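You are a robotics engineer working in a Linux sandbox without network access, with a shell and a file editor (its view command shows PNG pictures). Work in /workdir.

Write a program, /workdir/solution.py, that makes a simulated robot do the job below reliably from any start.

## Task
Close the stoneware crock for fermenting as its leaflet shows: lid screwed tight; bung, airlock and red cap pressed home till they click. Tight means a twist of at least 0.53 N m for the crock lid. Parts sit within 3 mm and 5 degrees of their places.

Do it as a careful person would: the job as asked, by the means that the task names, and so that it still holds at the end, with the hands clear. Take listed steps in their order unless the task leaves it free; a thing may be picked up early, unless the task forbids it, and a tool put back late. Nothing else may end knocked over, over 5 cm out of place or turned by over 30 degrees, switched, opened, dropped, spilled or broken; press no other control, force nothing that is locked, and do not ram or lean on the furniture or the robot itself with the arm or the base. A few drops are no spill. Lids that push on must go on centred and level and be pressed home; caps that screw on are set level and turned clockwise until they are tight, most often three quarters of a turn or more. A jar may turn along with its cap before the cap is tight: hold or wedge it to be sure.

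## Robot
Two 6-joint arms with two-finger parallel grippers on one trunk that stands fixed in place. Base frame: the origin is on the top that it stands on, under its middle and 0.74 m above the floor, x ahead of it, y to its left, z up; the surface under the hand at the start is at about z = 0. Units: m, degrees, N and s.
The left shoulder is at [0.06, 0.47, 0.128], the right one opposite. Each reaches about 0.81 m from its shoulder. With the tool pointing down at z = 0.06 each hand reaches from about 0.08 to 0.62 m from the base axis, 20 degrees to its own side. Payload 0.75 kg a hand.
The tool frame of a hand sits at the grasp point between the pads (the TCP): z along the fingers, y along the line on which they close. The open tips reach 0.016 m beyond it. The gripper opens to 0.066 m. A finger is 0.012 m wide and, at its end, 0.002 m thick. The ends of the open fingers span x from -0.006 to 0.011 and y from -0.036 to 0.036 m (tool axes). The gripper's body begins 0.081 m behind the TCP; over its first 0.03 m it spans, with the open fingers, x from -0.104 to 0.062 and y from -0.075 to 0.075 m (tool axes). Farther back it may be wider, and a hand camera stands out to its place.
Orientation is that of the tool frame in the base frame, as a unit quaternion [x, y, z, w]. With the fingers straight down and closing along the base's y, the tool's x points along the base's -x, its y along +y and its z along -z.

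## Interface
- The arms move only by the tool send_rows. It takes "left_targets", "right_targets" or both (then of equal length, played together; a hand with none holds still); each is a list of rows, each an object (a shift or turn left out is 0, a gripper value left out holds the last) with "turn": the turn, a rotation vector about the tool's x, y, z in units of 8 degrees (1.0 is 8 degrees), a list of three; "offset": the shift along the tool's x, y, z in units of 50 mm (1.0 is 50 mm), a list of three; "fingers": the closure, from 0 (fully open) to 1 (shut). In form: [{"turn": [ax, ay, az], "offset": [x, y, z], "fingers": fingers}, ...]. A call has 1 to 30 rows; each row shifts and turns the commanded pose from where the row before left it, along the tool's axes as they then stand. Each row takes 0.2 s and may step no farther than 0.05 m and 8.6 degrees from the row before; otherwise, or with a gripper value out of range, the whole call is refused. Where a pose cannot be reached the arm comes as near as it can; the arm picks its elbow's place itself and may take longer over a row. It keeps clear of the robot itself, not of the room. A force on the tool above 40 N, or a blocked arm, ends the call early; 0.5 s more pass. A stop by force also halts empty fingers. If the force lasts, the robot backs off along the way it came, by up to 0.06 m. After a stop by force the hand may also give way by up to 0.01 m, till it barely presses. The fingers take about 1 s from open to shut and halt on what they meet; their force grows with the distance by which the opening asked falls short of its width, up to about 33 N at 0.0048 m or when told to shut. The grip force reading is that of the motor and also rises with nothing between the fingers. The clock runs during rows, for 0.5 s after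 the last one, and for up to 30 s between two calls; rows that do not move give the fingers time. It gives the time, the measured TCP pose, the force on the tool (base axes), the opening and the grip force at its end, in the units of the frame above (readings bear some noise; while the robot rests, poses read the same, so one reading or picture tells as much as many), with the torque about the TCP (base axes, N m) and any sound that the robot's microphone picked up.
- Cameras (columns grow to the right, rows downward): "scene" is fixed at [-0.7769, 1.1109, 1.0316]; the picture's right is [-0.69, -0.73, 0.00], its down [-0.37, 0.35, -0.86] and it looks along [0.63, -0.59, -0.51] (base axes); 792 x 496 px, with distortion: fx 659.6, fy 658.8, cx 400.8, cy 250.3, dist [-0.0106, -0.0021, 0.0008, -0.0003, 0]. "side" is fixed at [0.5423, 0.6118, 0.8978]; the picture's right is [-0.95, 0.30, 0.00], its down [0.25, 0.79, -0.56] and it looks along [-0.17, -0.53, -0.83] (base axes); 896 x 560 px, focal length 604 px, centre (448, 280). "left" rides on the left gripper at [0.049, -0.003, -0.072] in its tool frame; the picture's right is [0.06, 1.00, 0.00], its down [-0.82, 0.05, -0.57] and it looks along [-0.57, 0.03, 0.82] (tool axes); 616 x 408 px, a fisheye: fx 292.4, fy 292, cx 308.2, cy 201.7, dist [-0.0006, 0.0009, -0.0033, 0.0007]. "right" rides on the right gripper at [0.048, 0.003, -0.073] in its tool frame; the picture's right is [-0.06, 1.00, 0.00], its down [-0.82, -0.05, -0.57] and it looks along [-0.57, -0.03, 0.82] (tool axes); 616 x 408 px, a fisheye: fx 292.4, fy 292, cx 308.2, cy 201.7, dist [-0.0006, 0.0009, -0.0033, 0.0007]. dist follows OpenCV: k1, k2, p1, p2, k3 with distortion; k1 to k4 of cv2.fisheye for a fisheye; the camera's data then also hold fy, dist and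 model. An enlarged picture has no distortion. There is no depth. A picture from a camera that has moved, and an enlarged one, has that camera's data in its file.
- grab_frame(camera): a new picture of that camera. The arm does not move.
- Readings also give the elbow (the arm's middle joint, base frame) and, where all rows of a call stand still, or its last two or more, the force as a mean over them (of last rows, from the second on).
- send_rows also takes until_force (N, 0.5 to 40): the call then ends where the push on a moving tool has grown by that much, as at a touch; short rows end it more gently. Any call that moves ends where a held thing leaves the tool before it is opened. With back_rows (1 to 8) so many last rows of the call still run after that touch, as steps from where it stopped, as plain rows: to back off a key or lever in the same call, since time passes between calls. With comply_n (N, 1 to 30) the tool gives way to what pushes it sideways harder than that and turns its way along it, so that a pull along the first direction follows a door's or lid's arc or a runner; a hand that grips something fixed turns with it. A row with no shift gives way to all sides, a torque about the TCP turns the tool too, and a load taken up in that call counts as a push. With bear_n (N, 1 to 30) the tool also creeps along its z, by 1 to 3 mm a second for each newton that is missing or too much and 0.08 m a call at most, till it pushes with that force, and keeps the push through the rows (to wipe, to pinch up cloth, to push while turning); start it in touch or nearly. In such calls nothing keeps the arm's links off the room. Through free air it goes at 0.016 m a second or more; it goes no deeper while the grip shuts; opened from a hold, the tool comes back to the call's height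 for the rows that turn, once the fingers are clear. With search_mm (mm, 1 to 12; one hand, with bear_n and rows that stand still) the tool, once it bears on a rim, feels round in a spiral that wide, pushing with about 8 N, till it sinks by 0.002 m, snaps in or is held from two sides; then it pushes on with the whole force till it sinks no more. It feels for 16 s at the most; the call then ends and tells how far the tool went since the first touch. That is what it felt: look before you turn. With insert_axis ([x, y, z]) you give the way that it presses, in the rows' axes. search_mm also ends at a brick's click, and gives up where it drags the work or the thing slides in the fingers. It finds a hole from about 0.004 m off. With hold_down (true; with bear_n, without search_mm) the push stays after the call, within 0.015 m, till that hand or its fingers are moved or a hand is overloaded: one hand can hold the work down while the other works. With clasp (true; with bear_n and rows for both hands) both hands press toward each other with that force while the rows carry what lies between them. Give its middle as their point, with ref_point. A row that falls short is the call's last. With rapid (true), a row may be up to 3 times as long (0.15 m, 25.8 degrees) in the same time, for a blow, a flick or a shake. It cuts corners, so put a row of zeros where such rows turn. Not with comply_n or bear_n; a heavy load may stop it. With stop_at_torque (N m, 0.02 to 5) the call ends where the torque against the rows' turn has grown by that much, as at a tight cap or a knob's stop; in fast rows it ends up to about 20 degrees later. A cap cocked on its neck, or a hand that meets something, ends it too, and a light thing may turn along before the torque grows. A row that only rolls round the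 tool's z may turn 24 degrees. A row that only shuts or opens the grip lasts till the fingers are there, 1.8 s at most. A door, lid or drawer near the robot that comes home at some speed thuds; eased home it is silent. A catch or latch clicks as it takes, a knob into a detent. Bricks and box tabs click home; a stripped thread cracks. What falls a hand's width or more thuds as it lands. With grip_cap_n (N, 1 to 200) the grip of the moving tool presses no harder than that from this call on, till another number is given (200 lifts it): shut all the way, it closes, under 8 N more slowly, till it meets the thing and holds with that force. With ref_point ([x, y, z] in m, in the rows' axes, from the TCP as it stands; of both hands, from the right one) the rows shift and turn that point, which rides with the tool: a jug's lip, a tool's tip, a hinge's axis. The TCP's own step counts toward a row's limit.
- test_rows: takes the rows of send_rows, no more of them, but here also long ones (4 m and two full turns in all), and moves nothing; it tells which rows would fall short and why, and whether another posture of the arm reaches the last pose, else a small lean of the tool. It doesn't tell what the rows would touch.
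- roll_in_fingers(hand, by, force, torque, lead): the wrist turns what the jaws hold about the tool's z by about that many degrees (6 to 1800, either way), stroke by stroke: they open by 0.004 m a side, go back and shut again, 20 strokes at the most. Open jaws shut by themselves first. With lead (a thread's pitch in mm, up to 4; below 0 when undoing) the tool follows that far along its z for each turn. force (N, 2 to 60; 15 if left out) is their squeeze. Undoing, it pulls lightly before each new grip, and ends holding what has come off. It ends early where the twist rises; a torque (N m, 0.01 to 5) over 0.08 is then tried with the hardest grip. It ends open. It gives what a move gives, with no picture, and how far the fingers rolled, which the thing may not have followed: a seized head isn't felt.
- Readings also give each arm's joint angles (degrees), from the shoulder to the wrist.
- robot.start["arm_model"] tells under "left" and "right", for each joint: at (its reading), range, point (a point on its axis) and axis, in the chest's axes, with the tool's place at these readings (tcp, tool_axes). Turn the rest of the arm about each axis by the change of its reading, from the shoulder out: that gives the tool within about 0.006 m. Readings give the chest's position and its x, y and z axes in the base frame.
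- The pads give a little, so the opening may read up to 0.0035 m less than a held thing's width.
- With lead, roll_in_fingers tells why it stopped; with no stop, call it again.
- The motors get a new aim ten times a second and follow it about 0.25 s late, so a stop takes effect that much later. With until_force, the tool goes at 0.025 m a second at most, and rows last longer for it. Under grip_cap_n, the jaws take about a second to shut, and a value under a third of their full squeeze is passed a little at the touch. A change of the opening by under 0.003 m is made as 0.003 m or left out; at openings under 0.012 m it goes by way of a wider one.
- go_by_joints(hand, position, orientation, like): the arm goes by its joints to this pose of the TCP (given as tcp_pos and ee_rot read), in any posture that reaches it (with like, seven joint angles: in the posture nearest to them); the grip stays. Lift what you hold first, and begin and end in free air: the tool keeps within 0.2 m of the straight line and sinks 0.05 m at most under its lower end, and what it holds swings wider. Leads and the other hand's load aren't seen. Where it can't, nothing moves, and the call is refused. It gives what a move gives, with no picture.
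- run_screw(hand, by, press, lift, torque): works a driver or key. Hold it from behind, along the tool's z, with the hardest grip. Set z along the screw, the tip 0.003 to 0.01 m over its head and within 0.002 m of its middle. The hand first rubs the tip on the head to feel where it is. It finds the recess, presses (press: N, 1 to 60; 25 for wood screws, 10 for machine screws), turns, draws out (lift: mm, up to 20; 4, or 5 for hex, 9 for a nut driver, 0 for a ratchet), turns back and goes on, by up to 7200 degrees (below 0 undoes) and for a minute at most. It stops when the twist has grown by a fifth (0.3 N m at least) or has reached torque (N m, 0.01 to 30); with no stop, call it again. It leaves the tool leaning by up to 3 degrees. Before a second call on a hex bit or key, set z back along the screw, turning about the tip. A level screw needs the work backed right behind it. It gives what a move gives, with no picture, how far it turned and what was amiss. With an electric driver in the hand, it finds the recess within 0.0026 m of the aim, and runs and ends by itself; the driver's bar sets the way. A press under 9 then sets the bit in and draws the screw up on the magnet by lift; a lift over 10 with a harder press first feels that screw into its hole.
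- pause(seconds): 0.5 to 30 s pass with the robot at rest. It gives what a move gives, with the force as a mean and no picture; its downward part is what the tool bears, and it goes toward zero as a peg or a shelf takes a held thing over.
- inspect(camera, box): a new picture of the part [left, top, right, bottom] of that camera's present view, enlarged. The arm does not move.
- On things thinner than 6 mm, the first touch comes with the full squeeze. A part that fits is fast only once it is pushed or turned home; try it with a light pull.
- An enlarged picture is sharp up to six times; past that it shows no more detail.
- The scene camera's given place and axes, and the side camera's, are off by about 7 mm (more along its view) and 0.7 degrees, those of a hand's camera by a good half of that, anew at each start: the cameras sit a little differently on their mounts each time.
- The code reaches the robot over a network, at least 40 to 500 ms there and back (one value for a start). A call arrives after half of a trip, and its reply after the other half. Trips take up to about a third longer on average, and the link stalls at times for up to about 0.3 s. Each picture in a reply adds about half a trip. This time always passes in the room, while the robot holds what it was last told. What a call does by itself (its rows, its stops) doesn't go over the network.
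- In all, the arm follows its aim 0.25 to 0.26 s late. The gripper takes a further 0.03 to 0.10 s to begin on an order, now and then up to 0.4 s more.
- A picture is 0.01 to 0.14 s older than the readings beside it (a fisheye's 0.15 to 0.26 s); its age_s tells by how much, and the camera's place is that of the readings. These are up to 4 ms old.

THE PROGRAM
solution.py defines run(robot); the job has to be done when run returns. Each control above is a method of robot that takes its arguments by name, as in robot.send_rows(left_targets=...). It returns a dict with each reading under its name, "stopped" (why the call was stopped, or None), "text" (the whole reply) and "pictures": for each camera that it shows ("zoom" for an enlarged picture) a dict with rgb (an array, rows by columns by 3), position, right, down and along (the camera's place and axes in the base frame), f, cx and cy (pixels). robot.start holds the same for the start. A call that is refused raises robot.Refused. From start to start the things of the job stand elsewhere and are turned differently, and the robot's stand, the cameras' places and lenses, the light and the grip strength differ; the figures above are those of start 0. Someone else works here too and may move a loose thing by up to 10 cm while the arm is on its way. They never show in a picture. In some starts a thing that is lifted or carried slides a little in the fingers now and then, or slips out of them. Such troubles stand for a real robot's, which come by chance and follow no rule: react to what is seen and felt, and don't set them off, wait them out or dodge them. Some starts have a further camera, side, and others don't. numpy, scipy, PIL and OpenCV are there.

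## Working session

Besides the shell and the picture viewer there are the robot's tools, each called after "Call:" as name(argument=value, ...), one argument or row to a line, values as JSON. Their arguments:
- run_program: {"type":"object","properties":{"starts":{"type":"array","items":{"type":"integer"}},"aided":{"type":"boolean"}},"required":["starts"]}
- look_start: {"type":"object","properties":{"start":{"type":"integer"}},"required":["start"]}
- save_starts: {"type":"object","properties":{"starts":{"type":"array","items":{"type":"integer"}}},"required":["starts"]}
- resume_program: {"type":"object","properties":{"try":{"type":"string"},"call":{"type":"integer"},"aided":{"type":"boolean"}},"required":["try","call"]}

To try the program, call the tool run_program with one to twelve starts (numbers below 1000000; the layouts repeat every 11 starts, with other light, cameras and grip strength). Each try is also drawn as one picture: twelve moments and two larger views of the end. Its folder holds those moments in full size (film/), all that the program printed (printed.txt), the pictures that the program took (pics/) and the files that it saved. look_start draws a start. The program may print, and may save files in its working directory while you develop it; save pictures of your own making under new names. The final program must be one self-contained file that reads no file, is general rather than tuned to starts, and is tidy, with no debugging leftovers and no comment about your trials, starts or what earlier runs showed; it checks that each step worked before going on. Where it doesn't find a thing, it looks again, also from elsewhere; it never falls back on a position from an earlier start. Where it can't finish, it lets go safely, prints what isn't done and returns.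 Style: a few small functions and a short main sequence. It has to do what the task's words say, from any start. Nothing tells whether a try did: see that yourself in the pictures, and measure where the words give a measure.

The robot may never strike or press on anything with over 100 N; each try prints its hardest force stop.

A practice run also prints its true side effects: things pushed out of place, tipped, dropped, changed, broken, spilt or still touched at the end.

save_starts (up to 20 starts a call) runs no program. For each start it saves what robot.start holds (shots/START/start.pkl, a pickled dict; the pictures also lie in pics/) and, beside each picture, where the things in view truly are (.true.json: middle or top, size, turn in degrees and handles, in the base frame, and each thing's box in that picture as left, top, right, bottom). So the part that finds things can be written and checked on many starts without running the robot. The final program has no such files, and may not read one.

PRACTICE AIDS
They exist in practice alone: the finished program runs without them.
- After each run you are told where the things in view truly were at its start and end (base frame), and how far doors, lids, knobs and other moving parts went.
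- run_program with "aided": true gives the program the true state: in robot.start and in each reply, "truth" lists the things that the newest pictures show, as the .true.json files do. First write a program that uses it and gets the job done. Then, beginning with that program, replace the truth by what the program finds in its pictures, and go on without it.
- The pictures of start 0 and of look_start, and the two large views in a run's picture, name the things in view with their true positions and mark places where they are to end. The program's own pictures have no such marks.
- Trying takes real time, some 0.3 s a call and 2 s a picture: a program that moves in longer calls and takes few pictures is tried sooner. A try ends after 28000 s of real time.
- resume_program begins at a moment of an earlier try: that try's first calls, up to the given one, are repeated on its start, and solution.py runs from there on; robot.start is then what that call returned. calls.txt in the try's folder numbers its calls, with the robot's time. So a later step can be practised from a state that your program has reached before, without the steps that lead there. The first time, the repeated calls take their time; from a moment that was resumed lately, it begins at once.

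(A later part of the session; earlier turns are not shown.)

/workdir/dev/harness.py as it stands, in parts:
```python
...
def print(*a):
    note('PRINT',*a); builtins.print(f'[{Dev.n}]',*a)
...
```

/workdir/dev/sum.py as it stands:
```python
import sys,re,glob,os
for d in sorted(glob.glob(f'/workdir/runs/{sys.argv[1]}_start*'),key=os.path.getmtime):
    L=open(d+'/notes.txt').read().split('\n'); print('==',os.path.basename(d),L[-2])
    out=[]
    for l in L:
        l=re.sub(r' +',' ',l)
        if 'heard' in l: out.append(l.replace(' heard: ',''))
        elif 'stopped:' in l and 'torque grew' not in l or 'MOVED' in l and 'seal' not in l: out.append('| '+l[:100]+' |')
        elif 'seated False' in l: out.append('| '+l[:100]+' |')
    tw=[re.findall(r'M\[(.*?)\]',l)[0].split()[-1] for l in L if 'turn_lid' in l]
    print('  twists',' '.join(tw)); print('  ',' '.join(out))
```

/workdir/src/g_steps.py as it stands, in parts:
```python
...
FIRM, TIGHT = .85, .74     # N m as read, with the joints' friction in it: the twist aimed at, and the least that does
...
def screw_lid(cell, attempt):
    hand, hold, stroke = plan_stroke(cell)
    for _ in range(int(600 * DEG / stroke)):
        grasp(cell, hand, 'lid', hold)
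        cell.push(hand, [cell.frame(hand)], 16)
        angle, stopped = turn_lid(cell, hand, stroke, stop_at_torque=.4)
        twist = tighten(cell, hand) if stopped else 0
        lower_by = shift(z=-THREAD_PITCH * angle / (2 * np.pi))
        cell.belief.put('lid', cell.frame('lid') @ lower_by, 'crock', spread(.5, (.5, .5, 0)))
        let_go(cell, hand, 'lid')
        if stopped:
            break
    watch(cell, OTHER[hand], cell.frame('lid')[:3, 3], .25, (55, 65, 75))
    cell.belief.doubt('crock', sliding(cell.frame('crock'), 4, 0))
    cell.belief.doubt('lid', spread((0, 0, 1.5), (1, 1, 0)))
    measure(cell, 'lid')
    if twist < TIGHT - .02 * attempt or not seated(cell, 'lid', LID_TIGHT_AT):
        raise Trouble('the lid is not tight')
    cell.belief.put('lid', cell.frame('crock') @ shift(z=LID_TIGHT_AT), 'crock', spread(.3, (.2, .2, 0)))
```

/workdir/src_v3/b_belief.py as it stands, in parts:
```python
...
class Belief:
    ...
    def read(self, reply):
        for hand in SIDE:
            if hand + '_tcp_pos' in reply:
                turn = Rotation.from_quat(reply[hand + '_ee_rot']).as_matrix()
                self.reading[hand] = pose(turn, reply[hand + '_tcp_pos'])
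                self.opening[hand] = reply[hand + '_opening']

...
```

Call:
run_program(
  starts=[107,109,110,104],
  aided=true,
)

```text
start 107: the program ran to its end; ended at 819 s after 463 calls; force stops 0; side effects: none; picture: runs/045_start107/film.png
truly, at the start (base frame, m): stoneware crock middle [0.312, 0.046, 0.081], turned -92.0 degrees; glass weight middle [0.249, 0.194, 0.017], turned -98.0 degrees; rubber seal middle [0.387, 0.241, 0.015], turned -104.0 degrees; airlock float middle [0.158, 0.14, 0.015], turned 23.0 degrees; crock lid middle [0.378, -0.191, 0.022], turned -152.0 degrees; rubber bung middle [0.176, -0.17, 0.013], turned -153.0 degrees; airlock middle [0.17, -0.086, 0.017], turned -18.0 degrees; airlock cap middle [0.193, -0.333, 0.006], turned -103.0 degrees; airlock holder middle [0.25, -0.18, 0.013], turned -90.0 degrees; seal rest middle [0.387, 0.241, 0.006], turned -104.0 degrees; fermenting crock leaflet middle [0.582, 0.297, 0.133], turned -91.0 degrees; light switch rocker middle [0.683, 0.15, 0.453], turned to 7.0 degrees (shut -7.0, open 7.0)
truly, at the end (base frame, m): stoneware crock middle [0.31, 0.045, 0.081], turned -93.0 degrees; glass weight middle [0.311, 0.045, 0.139], turned -137.0 degrees; rubber seal middle [0.311, 0.046, 0.161], turned -133.0 degrees; airlock float middle [0.311, 0.044, 0.228], turned 59.0 degrees; crock lid middle [0.31, 0.045, 0.17], turned 165.0 degrees; rubber bung middle [0.31, 0.045, 0.191], turned -133.0 degrees; airlock middle [0.31, 0.045, 0.222], turned -150.0 degrees; airlock cap middle [0.31, 0.045, 0.256], turned 177.0 degrees; airlock holder middle [0.25, -0.18, 0.013], turned -90.0 degrees; seal rest middle [0.387, 0.242, 0.006], turned -102.0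 degrees; lemon quarter middle [0.171, -0.625, 0.019], turned -38.0 degrees; lemon quarter middle [0.074, -0.62, 0.019], turned -55.0 degrees; lemon board middle [0.12, -0.655, 0.005], turned -90.0 degrees; lemon quarter middle [0.164, -0.7, 0.019], turned -63.0 degrees; fermenting crock leaflet middle [0.582, 0.297, 0.133], turned -91.0 degrees
truly, parts that move: light switch rocker turns from -7 (shut) to 7 (open) degrees: 7 at the start, 7 to 7 on the way, 7 at the end
[463] The crock is closed.

start 109: the program ran to its end; ended at 939 s after 501 calls; force stops 0; side effects: none; picture: runs/045_start109/film.png
truly, at the start (base frame, m): stoneware crock middle [0.184, -0.008, 0.081], turned -86.0 degrees; glass weight middle [0.398, -0.048, 0.017], turned -52.0 degrees; rubber seal middle [0.392, 0.105, 0.015], turned -73.0 degrees; airlock float middle [0.179, 0.212, 0.015], turned 168.0 degrees; crock lid middle [0.49, -0.223, 0.022], turned 12.0 degrees; rubber bung middle [0.328, -0.141, 0.013], turned -147.0 degrees; airlock middle [0.343, -0.244, 0.017], turned 180.0 degrees; airlock cap middle [0.197, -0.357, 0.006], turned -18.0 degrees; airlock holder middle [0.25, -0.18, 0.013], turned -90.0 degrees; seal rest middle [0.392, 0.105, 0.006], turned -73.0 degrees; fermenting crock leaflet middle [0.585, 0.264, 0.133], turned -89.0 degrees; light switch rocker middle [0.684, 0.15, 0.453], turned to 7.0 degrees (shut -7.0, open 7.0)
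truly, at the end (base frame, m): stoneware crock middle [0.185, -0.008, 0.081], turned -87.0 degrees; glass weight middle [0.184, -0.007, 0.139], turned -32.0 degrees; rubber seal middle [0.185, -0.008, 0.161], turned -52.0 degrees; airlock float middle [0.185, -0.008, 0.228], turned 118.0 degrees; crock lid middle [0.185, -0.008, 0.17], turned 40.0 degrees; rubber bung middle [0.185, -0.008, 0.191], turned -117.0 degrees; airlock middle [0.185, -0.008, 0.222], turned -30.0 degrees; airlock cap middle [0.185, -0.008, 0.256], turned 156.0 degrees; airlock holder middle [0.25, -0.18, 0.013], turned -90.0 degrees; lemon quarter middle [0.171, -0.625, 0.019], turned -38.0 degrees; lemon quarter middle [0.074, -0.62, 0.019], turned -55.0 degrees; lemon board middle [0.12, -0.655, 0.005], turned -90.0 degrees; lemon quarter middle [0.163, -0.7, 0.019], turned -63.0 degrees; seal rest middle [0.394, 0.104, 0.006], turned -71.0 degrees
truly, parts that move: light switch rocker turns from -7 (shut) to 7 (open) degrees: 7 at the start, 7 to 7 on the way, 7 at the end
[501] The crock is closed.

start 110: the program ran to its end; ended at 943 s after 542 calls; force stops 0; side effects: none; picture: runs/045_start110/film.png
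truly, at the start (base frame, m): stoneware crock middle [0.383, -0.006, 0.081], turned 117.0 degrees; glass weight middle [0.311, 0.204, 0.017], turned -52.0 degrees; rubber seal middle [0.443, 0.199, 0.015], turned -86.0 degrees; airlock float middle [0.135, 0.081, 0.015], turned -169.0 degrees; crock lid middle [0.497, -0.24, 0.022], turned -92.0 degrees; rubber bung middle [0.376, -0.419, 0.013], turned -7.0 degrees; airlock middle [0.168, -0.018, 0.017], turned 145.0 degrees; airlock cap middle [0.275, -0.345, 0.006], turned 10.0 degrees; airlock holder middle [0.3, -0.23, 0.013], turned -90.0 degrees; seal rest middle [0.443, 0.199, 0.006], turned -86.0 degrees; fermenting crock leaflet middle [0.633, 0.255, 0.133], turned -88.0 degrees
truly, at the end (base frame, m): stoneware crock middle [0.383, -0.006, 0.081], turned 117.0 degrees; glass weight middle [0.383, -0.007, 0.139], turned -16.0 degrees; rubber seal middle [0.384, -0.006, 0.161], turned -114.0 degrees; airlock float middle [0.382, -0.006, 0.228], turned 124.0 degrees; crock lid middle [0.383, -0.006, 0.17], turned -63.0 degrees; rubber bung middle [0.383, -0.006, 0.191], turned 82.0 degrees; airlock middle [0.383, -0.006, 0.222], turned -180.0 degrees; airlock cap middle [0.383, -0.006, 0.256], turned 109.0 degrees; airlock holder middle [0.3, -0.229, 0.013], turned -90.0 degrees; seal rest middle [0.442, 0.2, 0.006], turned -87.0 degrees; lemon quarter middle [0.221, -0.675, 0.019], turned -38.0 degrees; lemon quarter middle [0.124, -0.67, 0.019], turned -55.0 degrees
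truly, parts that move: light switch rocker turns from -7 (shut) to 7 (open) degrees: 7 at the start, 7 to 7 on the way, 7 at the end
[542] The crock is closed.

start 104: the program ran to its end; ended at 850 s after 541 calls; force stops 0; side effects: none; picture: runs/045_start104/film.png
truly, at the start (base frame, m): stoneware crock middle [0.414, 0.009, 0.081], turned -106.0 degrees; glass weight middle [0.245, 0.245, 0.017], turned -83.0 degrees; rubber seal middle [0.43, 0.213, 0.015], turned -82.0 degrees; airlock float middle [0.251, 0.126, 0.015], turned 88.0 degrees; crock lid middle [0.443, -0.179, 0.022], turned 78.0 degrees; rubber bung middle [0.219, -0.034, 0.013], turned 118.0 degrees; airlock middle [0.23, -0.389, 0.017], turned -36.0 degrees; airlock cap middle [0.55, -0.31, 0.006], turned 176.0 degrees; airlock holder middle [0.3, -0.23, 0.013], turned -90.0 degrees; seal rest middle [0.43, 0.213, 0.006], turned -82.0 degrees; fermenting crock leaflet middle [0.634, 0.279, 0.133], turned -89.0 degrees
truly, at the end (base frame, m): stoneware crock middle [0.409, 0.008, 0.081], turned -111.0 degrees; glass weight middle [0.409, 0.008, 0.139], turned -44.0 degrees; rubber seal middle [0.409, 0.009, 0.161], turned -84.0 degrees; airlock float middle [0.409, 0.008, 0.228], turned 100.0 degrees; crock lid middle [0.409, 0.008, 0.17], turned 103.0 degrees; rubber bung middle [0.409, 0.008, 0.191], turned 105.0 degrees; airlock middle [0.409, 0.008, 0.222], turned -150.0 degrees; airlock cap middle [0.409, 0.008, 0.256], turned 163.0 degrees; airlock holder middle [0.3, -0.23, 0.013], turned -90.0 degrees; seal rest middle [0.43, 0.213, 0.006], turned -82.0 degrees; lemon quarter middle [0.221, -0.675, 0.019], turned -38.0 degrees; lemon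 quarter middle [0.124, -0.67, 0.019], turned -55.0 degrees
truly, parts that move: light switch rocker turns from -7 (shut) to 7 (open) degrees: 7 at the start, 7 to 7 on the way, 7 at the end
[51] Trouble: the weight is not where it was.
[541] The crock is closed.
```

```bash
cd /workdir; cp dev/final_044.py solution.py; python3 dev/sum.py 045
```

```text
== 045_start107 real 1257 s, cpu 62 s
  twists 24. 21. 47. -32. 36. 67. 85.
   [299]snap [346]snap [460]snap
== 045_start104 real 1383 s, cpu 73 s
  twists 17. 15. 18. 22. 11. 18. -35. 40. 55. 78. 89.
   | [49] MOVED weight [0.245, 0.245, 0.017] -> [0.283, 0.174, 0.017] tilt 0 | [374]snap [427]snap [538]snap
== 045_start109 real 1409 s, cpu 68 s
  twists 17. 15. -40. 36. 55. 67. 68. 68. 66. 70. 86.
   [318]snap [370]snap [498]snap
== 045_start110 real 1462 s, cpu 67 s
  twists 20. 19. 20. 19. 23. 22. -55. 32. 91. 111.
   [371]snap [422]snap [539]snap
```

```bash
cd /workdir; awk '$2>500 && $2<640' runs/044_start107/calls.txt | grep -v -E "send_rows|pause" | tr '\n' ';'; python3 - <<'E'
import glob,os
L=[l.split() for l in open('/workdir/runs/044_start107/calls.txt')]
P=[l for l in L if l[-1] in('grab_frame','inspect')]
F=[f for f in sorted(glob.glob('/workdir/runs/044_start107/pics/*.png')) if not os.path.basename(f).startswith('000')]
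print(len(P),len(F))
print([(l[0],l[1],os.path.basename(f)) for l,f in zip(P,F) if 500<float(l[1])<640])
E
```

```text
279 506.0 s grab_frame;280 507.1 s inspect;287 524.4 s grab_frame;290 527.7 s inspect;305 554.3 s grab_frame;306 557.0 s inspect;311 571.6 s grab_frame;314 575.2 s inspect;320 583.2 s grab_frame;326 600.1 s grab_frame;327 600.9 s grab_frame;335 609.9 s inspect;336 610.5 s inspect;340 614.7 s inspect;341 615.3 s inspect;353 633.0 s inspect;354 633.7 s inspect;114 114
[('279', '506.0', '322_right.png'), ('280', '507.1', '323_zoom.png'), ('287', '524.4', '331_left.png'), ('290', '527.7', '334_zoom.png'), ('305', '554.3', '350_right.png'), ('306', '557.0', '351_zoom.png'), ('311', '571.6', '356_right.png'), ('314', '575.2', '359_zoom.png'), ('320', '583.2', '366_right.png'), ('326', '600.1', '372_left.png'), ('327', '600.9', '373_right.png'), ('335', '609.9', '382_zoom.png'), ('336', '610.5', '383_zoom.png'), ('340', '614.7', '387_zoom.png'), ('341', '615.3', '388_zoom.png'), ('353', '633.0', '400_zoom.png'), ('354', '633.7', '401_zoom.png')]
```

```bash
cd /workdir/dev; P=../runs/044_start107/pics; python3 mont.py 3 480 340 $P/323_zoom.png $P/331_left.png $P/334_zoom.png $P/350_right.png $P/351_zoom.png $P/359_zoom.png; sed -n 284,304p ../runs/044_start107/calls.txt | tr '\n' ';'
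```

```text
284 521.7 s send_rows;285 523.0 s send_rows;286 524.2 s pause;287 524.4 s grab_frame;288 526.3 s send_rows;289 527.5 s pause;290 527.7 s inspect;291 529.5 s send_rows;292 530.8 s send_rows;293 532.0 s send_rows;294 533.1 s send_rows;295 534.2 s send_rows;296 535.3 s send_rows;297 536.4 s send_rows;298 538.1 s send_rows;299 539.5 s send_rows;300 541.2 s send_rows;301 548.0 s send_rows;302 549.2 s send_rows;303 552.9 s send_rows;304 554.1 s pause;
```

View /workdir/pics/m.png

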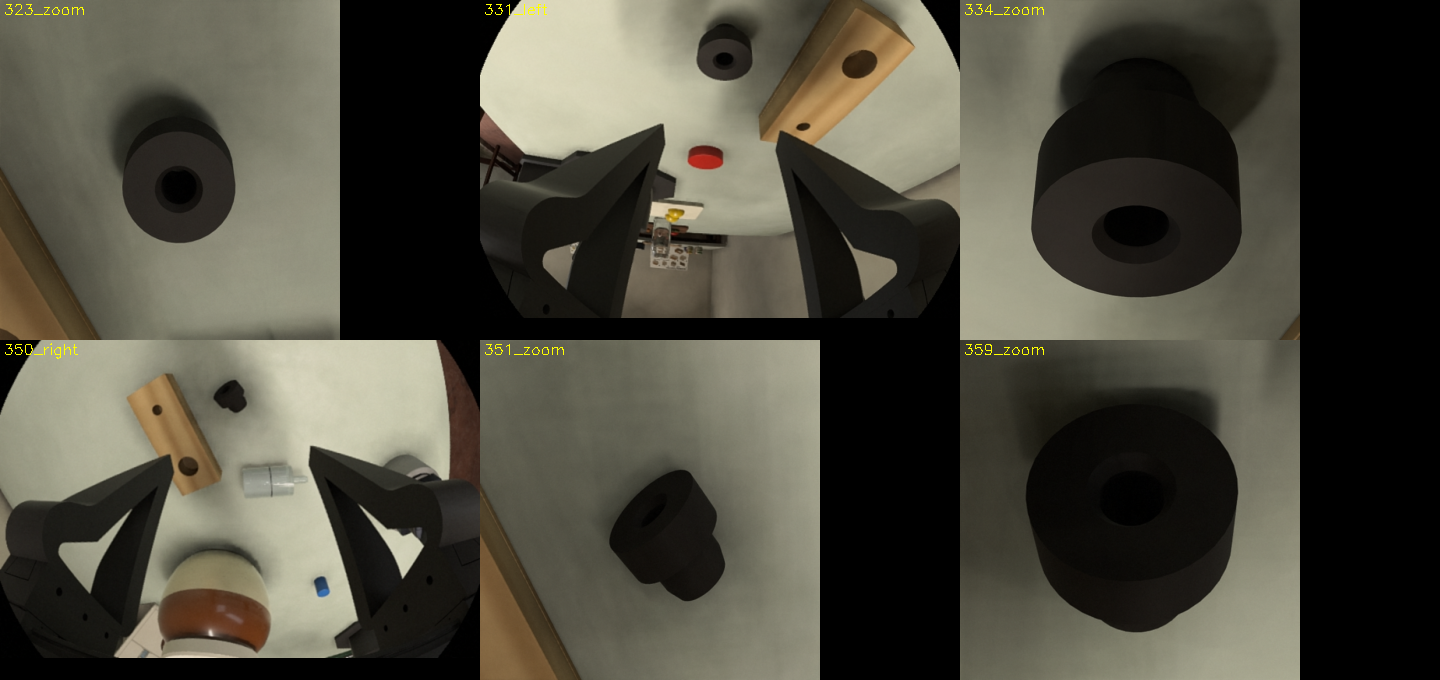

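```bash
cd /workdir; for r in 045_start107 043_start85 042_start74 037_start63 037_start52; do echo $r; grep -E "===== bung|grasp bung|MOVED bung" -A0 runs/$r/notes.txt | cut -c1-150; grep -A2 "grasp bung" runs/$r/notes.txt | grep take | cut -c1-150; done; grep -h "grasp bung" runs/04[235]_*/notes.txt | cut -c1-70 | head -30
```

```text
045_start107
[261] plan_grip ===== bung left tilt 30 worth 0.93 
--
[275] grasp bung miss[-1.1 -0.2  1.7 -0.1  0.2 -1. ] F[-0.5  1.6  3.8] M[20.  7.  0.] op23.6 g30.9
[279] take bel[-133.8 -212.3   67.1] tilt[0.  0.1] | true bung[-133. -215.   64.] t1 y-152 F[ 0.3 -0.5 -5.1] M[-16.   3.  -4.] op23.2 g31.2
043_start85
[285] plan_grip ===== bung left tilt 30 worth 0.93 
--
[302] grasp bung miss[-0.9  1.2 -2.7  0.   0.2 -1.1] F[ 0.  -0.7  2.5] M[20.  1.  2.] op22.9 g33.3
[306] take bel[-135.2 -212.9   66.2] tilt[ 0.  -0.1] | true bung[-135. -217.   64.] t3 y-149 F[ 0.3 -4.3 -2.7] M[10. -3.  1.] op22.9 g33.2
042_start74
[260] plan_grip ===== bung left tilt 30 worth 0.93 
--
[275] grasp bung miss[ 0.7 -1.8  1.6 -0.3 -0.2 -0. ] F[-0.8  4.3  4.7] M[ 5. -1. -3.] op23.2 g33.0
[279] take bel[-135.  -213.4   68.6] tilt[ 0.1 -0.1] | true bung[-135. -216.   66.] t1 y-153 F[ 1.6 -4.7 -3.6] M[-16.   4.   2.] op23.2 g33.2
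037_start63
[253] plan_grip ===== bung left tilt 30 worth 0.93 
--
[272] grasp bung miss[ 0.3 -1.6  1.6 -1.5 -0.  -0.3] F[-0.9  6.7  0.2] M[ 7. -5. -6.] op23.4 g30.8
[275] take bel[-136.3 -210.6   56.2] tilt[ 0.2 -1. ] | true bung[-137. -214.   53.] t2 y-153 F[ 1.8 -6.  -3.4] M[-3. -7. -3.] op23.4 g30.9
037_start52
[270] plan_grip ===== bung left tilt 30 worth 0.93 
--
[287] grasp bung miss[-0.4  1.4 -1.  -0.4  0.1  0.1] F[0.3 1.9 2.1] M[16.  4.  5.] op23.1 g32.5
[291] take bel[-136.5 -213.7   67.7] tilt[ 0.1 -0.3] | true bung[-136. -217.   65.] t2 y-153 F[ 1.3 -4.5 -2.6] M[ 2.  1. -2.] op23.1 g33.2
[255] grasp bung miss[-0.1  2.2  0.7  0.2  0.3  0.1] F[0.6 1.6 5.8] M[
[323] grasp bung miss[ 0.  -0.2  0.   0.1  0.   0. ] F[-0.5  0.3  6.8]
[324] grasp bung miss[-1.9 -0.2 -0.2  0.4 -0.2 -0. ] F[-1.9 -2.4  1.4]
[323] grasp bung miss[ 0.8 -0.3  0.7 -0.2 -0.7  0.7] F[-1.9  0.1  2.9]
[265] grasp bung miss[ 0.7 -0.1  1.6  0.2 -0.3  0.3] F[-2.7 -1.3  3. ]
[275] grasp bung miss[ 0.1  1.  -0.3 -0.5  0.5 -1.1] F[ 0.1 -0.9  2.7]
[292] grasp bung miss[-0.6 -0.6 -0.3  0.1 -0.1 -0.3] F[ 1.8 -1.   6.4]
[278] grasp bung miss[-0.8 -0.2 -0.6  0.1  0.2 -0.6] F[ 1.  -0.4  7.7]
[364] grasp bung miss[-0.1  1.5 -1.8 -0.3  0.4 -1.6] F[-0.5  8.2  0.9]
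[342] grasp bung miss[-0.3  0.7  1.4 -0.1 -0.3 -0. ] F[-0.3 -1.   3.9]
[286] grasp bung miss[-0.1 -1.   1.5 -0.  -0.1  0.4] F[-1.3 -1.2  6.6]
[275] grasp bung miss[ 0.7 -1.8  1.6 -0.3 -0.2 -0. ] F[-0.8  4.3  4.7]
[258] grasp bung miss[-0.8  0.5  0.7 -0.3  0.2 -0.2] F[-0.4  0.3  6.3]
[258] grasp bung miss[ 1.5  0.9  2.2  0.1 -0.4 -0.2] F[-1.2 -2.5  5.9]
[341] grasp bung miss[-0.4  0.5  0.1 -0.2 -0.3  0.9] F[-1.7  0.4  7. ]
[270] grasp bung miss[-1.1  1.3  0.5  0.1 -0.1 -0.1] F[ 1.1 -0.6  5.5]
[255] grasp bung miss[ 1.2  1.6 -0.8  0.2 -0.1  0.2] F[-0.1  2.6  1.9]
[267] grasp bung miss[ 0.1  0.3  0.7  0.1 -0.2  0.3] F[-0.8  0.2  6. ]
[256] grasp bung miss[-0.3 -0.5  0.3 -0.5 -0.5 -0.9] F[-4.2  6.6  0.7]
[329] grasp bung miss[ 0.4  0.3  2.3 -0.1  0.1 -0.4] F[-0.8  4.1  3. ]
[333] grasp bung miss[-0.1  0.1  0.4 -0.5  0.2  0.2] F[0.8 1.  6.5] M[
[314] grasp bung miss[-0.1 -1.7  1.7  0.1  0.   0.4] F[-1.3  4.5  4.7]
[302] grasp bung miss[-0.9  1.2 -2.7  0.   0.2 -1.1] F[ 0.  -0.7  2.5]
[336] grasp bung miss[-0.9  1.   0.8 -0.2  0.5 -0. ] F[-0.4  3.3  9.4]
[341] grasp bung miss[ 2.1  0.5  1.3 -0.4 -0.5  0.3] F[-1.8  3.3  4.5]
[275] grasp bung miss[-1.1 -0.2  1.7 -0.1  0.2 -1. ] F[-0.5  1.6  3.8]
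[294] grasp bung miss[ 0.  -0.  -0.6  0.3 -0.3  0.6] F[-1.4 -2.1  0.9]
[342] grasp bung miss[-0.5  0.1  0.5  0.2 -0.2 -0.2] F[-1.6 -1.   5.9]
```

```bash
cd /workdir; python3 - <<'E'
s=open('src/g_steps.py').read()
a="    if twist < TIGHT - .02 * attempt or not seated"
assert s.count(a)==1
open('src/g_steps.py','w').write(s.replace(a,"    print(f'The twist on the lid read {twist:.2f} N m.')\n"+a))
E
cat src/b_belief.py; cat src/[a-h]_*.py > solution.py; python3 -B -c "import solution"; awk 'length>120' solution.py; md5sum solution.py
```

```text
# ---------------------------------------------------------------- what is known

def spread(mm, degrees):
    return np.r_[np.broadcast_to(mm, 3) * MM, np.broadcast_to(degrees, 3) * DEG]


ARM_ERRORS = {'joints': np.array([1.2, .6, .6, 3, 1.5, 2]) * DEG, 'base': spread(4, .4),
              'flex': spread(1, .25), 'mount': spread(3.5, .4)}


class Belief:
    """Kalman filter over blocks of six unknowns: the errors of each arm and the pose of each part."""

    def __init__(self, start):
        names = [(hand, error) for hand in SIDE for error in ARM_ERRORS] + list(SHAPES)
        self.block = {name: slice(6 * i, 6 * i + 6) for i, name in enumerate(names)}
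        self.x, self.P = np.zeros(6 * len(names)), np.zeros((6 * len(names),) * 2)
        self.reading, self.opening, self.parent, self.anchor = {}, {}, {}, {}
        self.read(start)
        self.mount = {hand: inv(self.reading[hand]) @ camera_pose(start['pictures'][hand]) for hand in SIDE}
        self.flexed_at = {hand: joints(hand, self.reading[hand]) for hand in SIDE}
        for hand in SIDE:
            for error, sigma in ARM_ERRORS.items():
                self.doubt((hand, error), sigma)

    def read(self, reply):
        for hand in SIDE:
            if hand + '_tcp_pos' in reply:
                turn = Rotation.from_quat(reply[hand + '_ee_rot']).as_matrix()
                self.reading[hand] = pose(turn, reply[hand + '_tcp_pos'])
                self.opening[hand] = reply[hand + '_opening']

    def doubt(self, name, sigma, keep=1.):
        b = self.block[name]
        self.x[b] *= keep
        self.P[b] *= keep
        self.P[:, b] *= keep
        self.P[b, b] += np.diag(sigma ** 2)

    def age(self, hand):
        """What the arm bends by is forgotten as its posture changes."""
        q = joints(hand, self.reading[hand])
        keep = .98 * np.exp(-(norm(q - self.flexed_at[hand]) / (30 * DEG)) ** 2)
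        self.doubt((hand, 'flex'), ARM_ERRORS['flex'] * np.sqrt(1 - keep ** 2), keep)
        self.flexed_at[hand] = q

    def put(self, name, T, parent, sigma):
        """From now on the part at T rides with parent: a hand, the crock or None for the table."""
        self.parent[name], self.anchor[name] = parent, inv(self.frame(parent)) @ T
        self.doubt(name, sigma, keep=0.)

    def frame(self, name, x=None):
        x = self.x if x is None else x
        if name is None:
            return np.eye(4)
        if name in SHAPES:
            return self.frame(self.parent[name], x) @ self.anchor[name] @ step(x[self.block[name]])
        offsets, base, flex = (x[self.block[name, error]] for error in ('joints', 'base', 'flex'))
        q = joints(name, self.reading[name])
        read, true = links(name, np.array([q, q + offsets]))[1]
        return shoulder(name) @ step(base) @ inv(shoulder(name)) @ true @ inv(read) @ self.reading[name] @ step(flex)

    def camera(self, hand, x=None):
        x = self.x if x is None else x
        return self.frame(hand, x) @ self.mount[hand] @ step(x[self.block[hand, 'mount']])

    def blocks_under(self, name):
        if name in SHAPES:
            return [name] + self.blocks_under(self.parent[name])
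        return [(name, error) for error in ARM_ERRORS] if name else []

    def seen_from(self, hand, name):
        """The pose of a part or hand in a camera's frame, and its Jacobian by the unknowns."""
        M, J = inv(self.camera(hand)) @ self.frame(name), np.zeros((6, len(self.x)))
        for block in set(self.blocks_under(hand) + self.blocks_under(name)):
            for i in np.arange(len(self.x))[self.block[block]]:
                x = self.x + 1e-5 * (np.arange(len(self.x)) == i)
                J[:, i] = between(M, inv(self.camera(hand, x)) @ self.frame(name, x)) / 1e-5
        return M, J

    def learn(self, J, H, g, floor):
        """Takes in a fit with information H and gradient g, trusting it no further than floor."""
        gain = self.P @ J.T @ inv(np.eye(6) + H @ (J @ self.P @ J.T + floor))
        self.x += gain @ g
        self.P -= gain @ H @ J @ self.P
        self.P = (self.P + self.P.T) / 2
0e878bae397cc75badaf6d5281d6be12  solution.py
```

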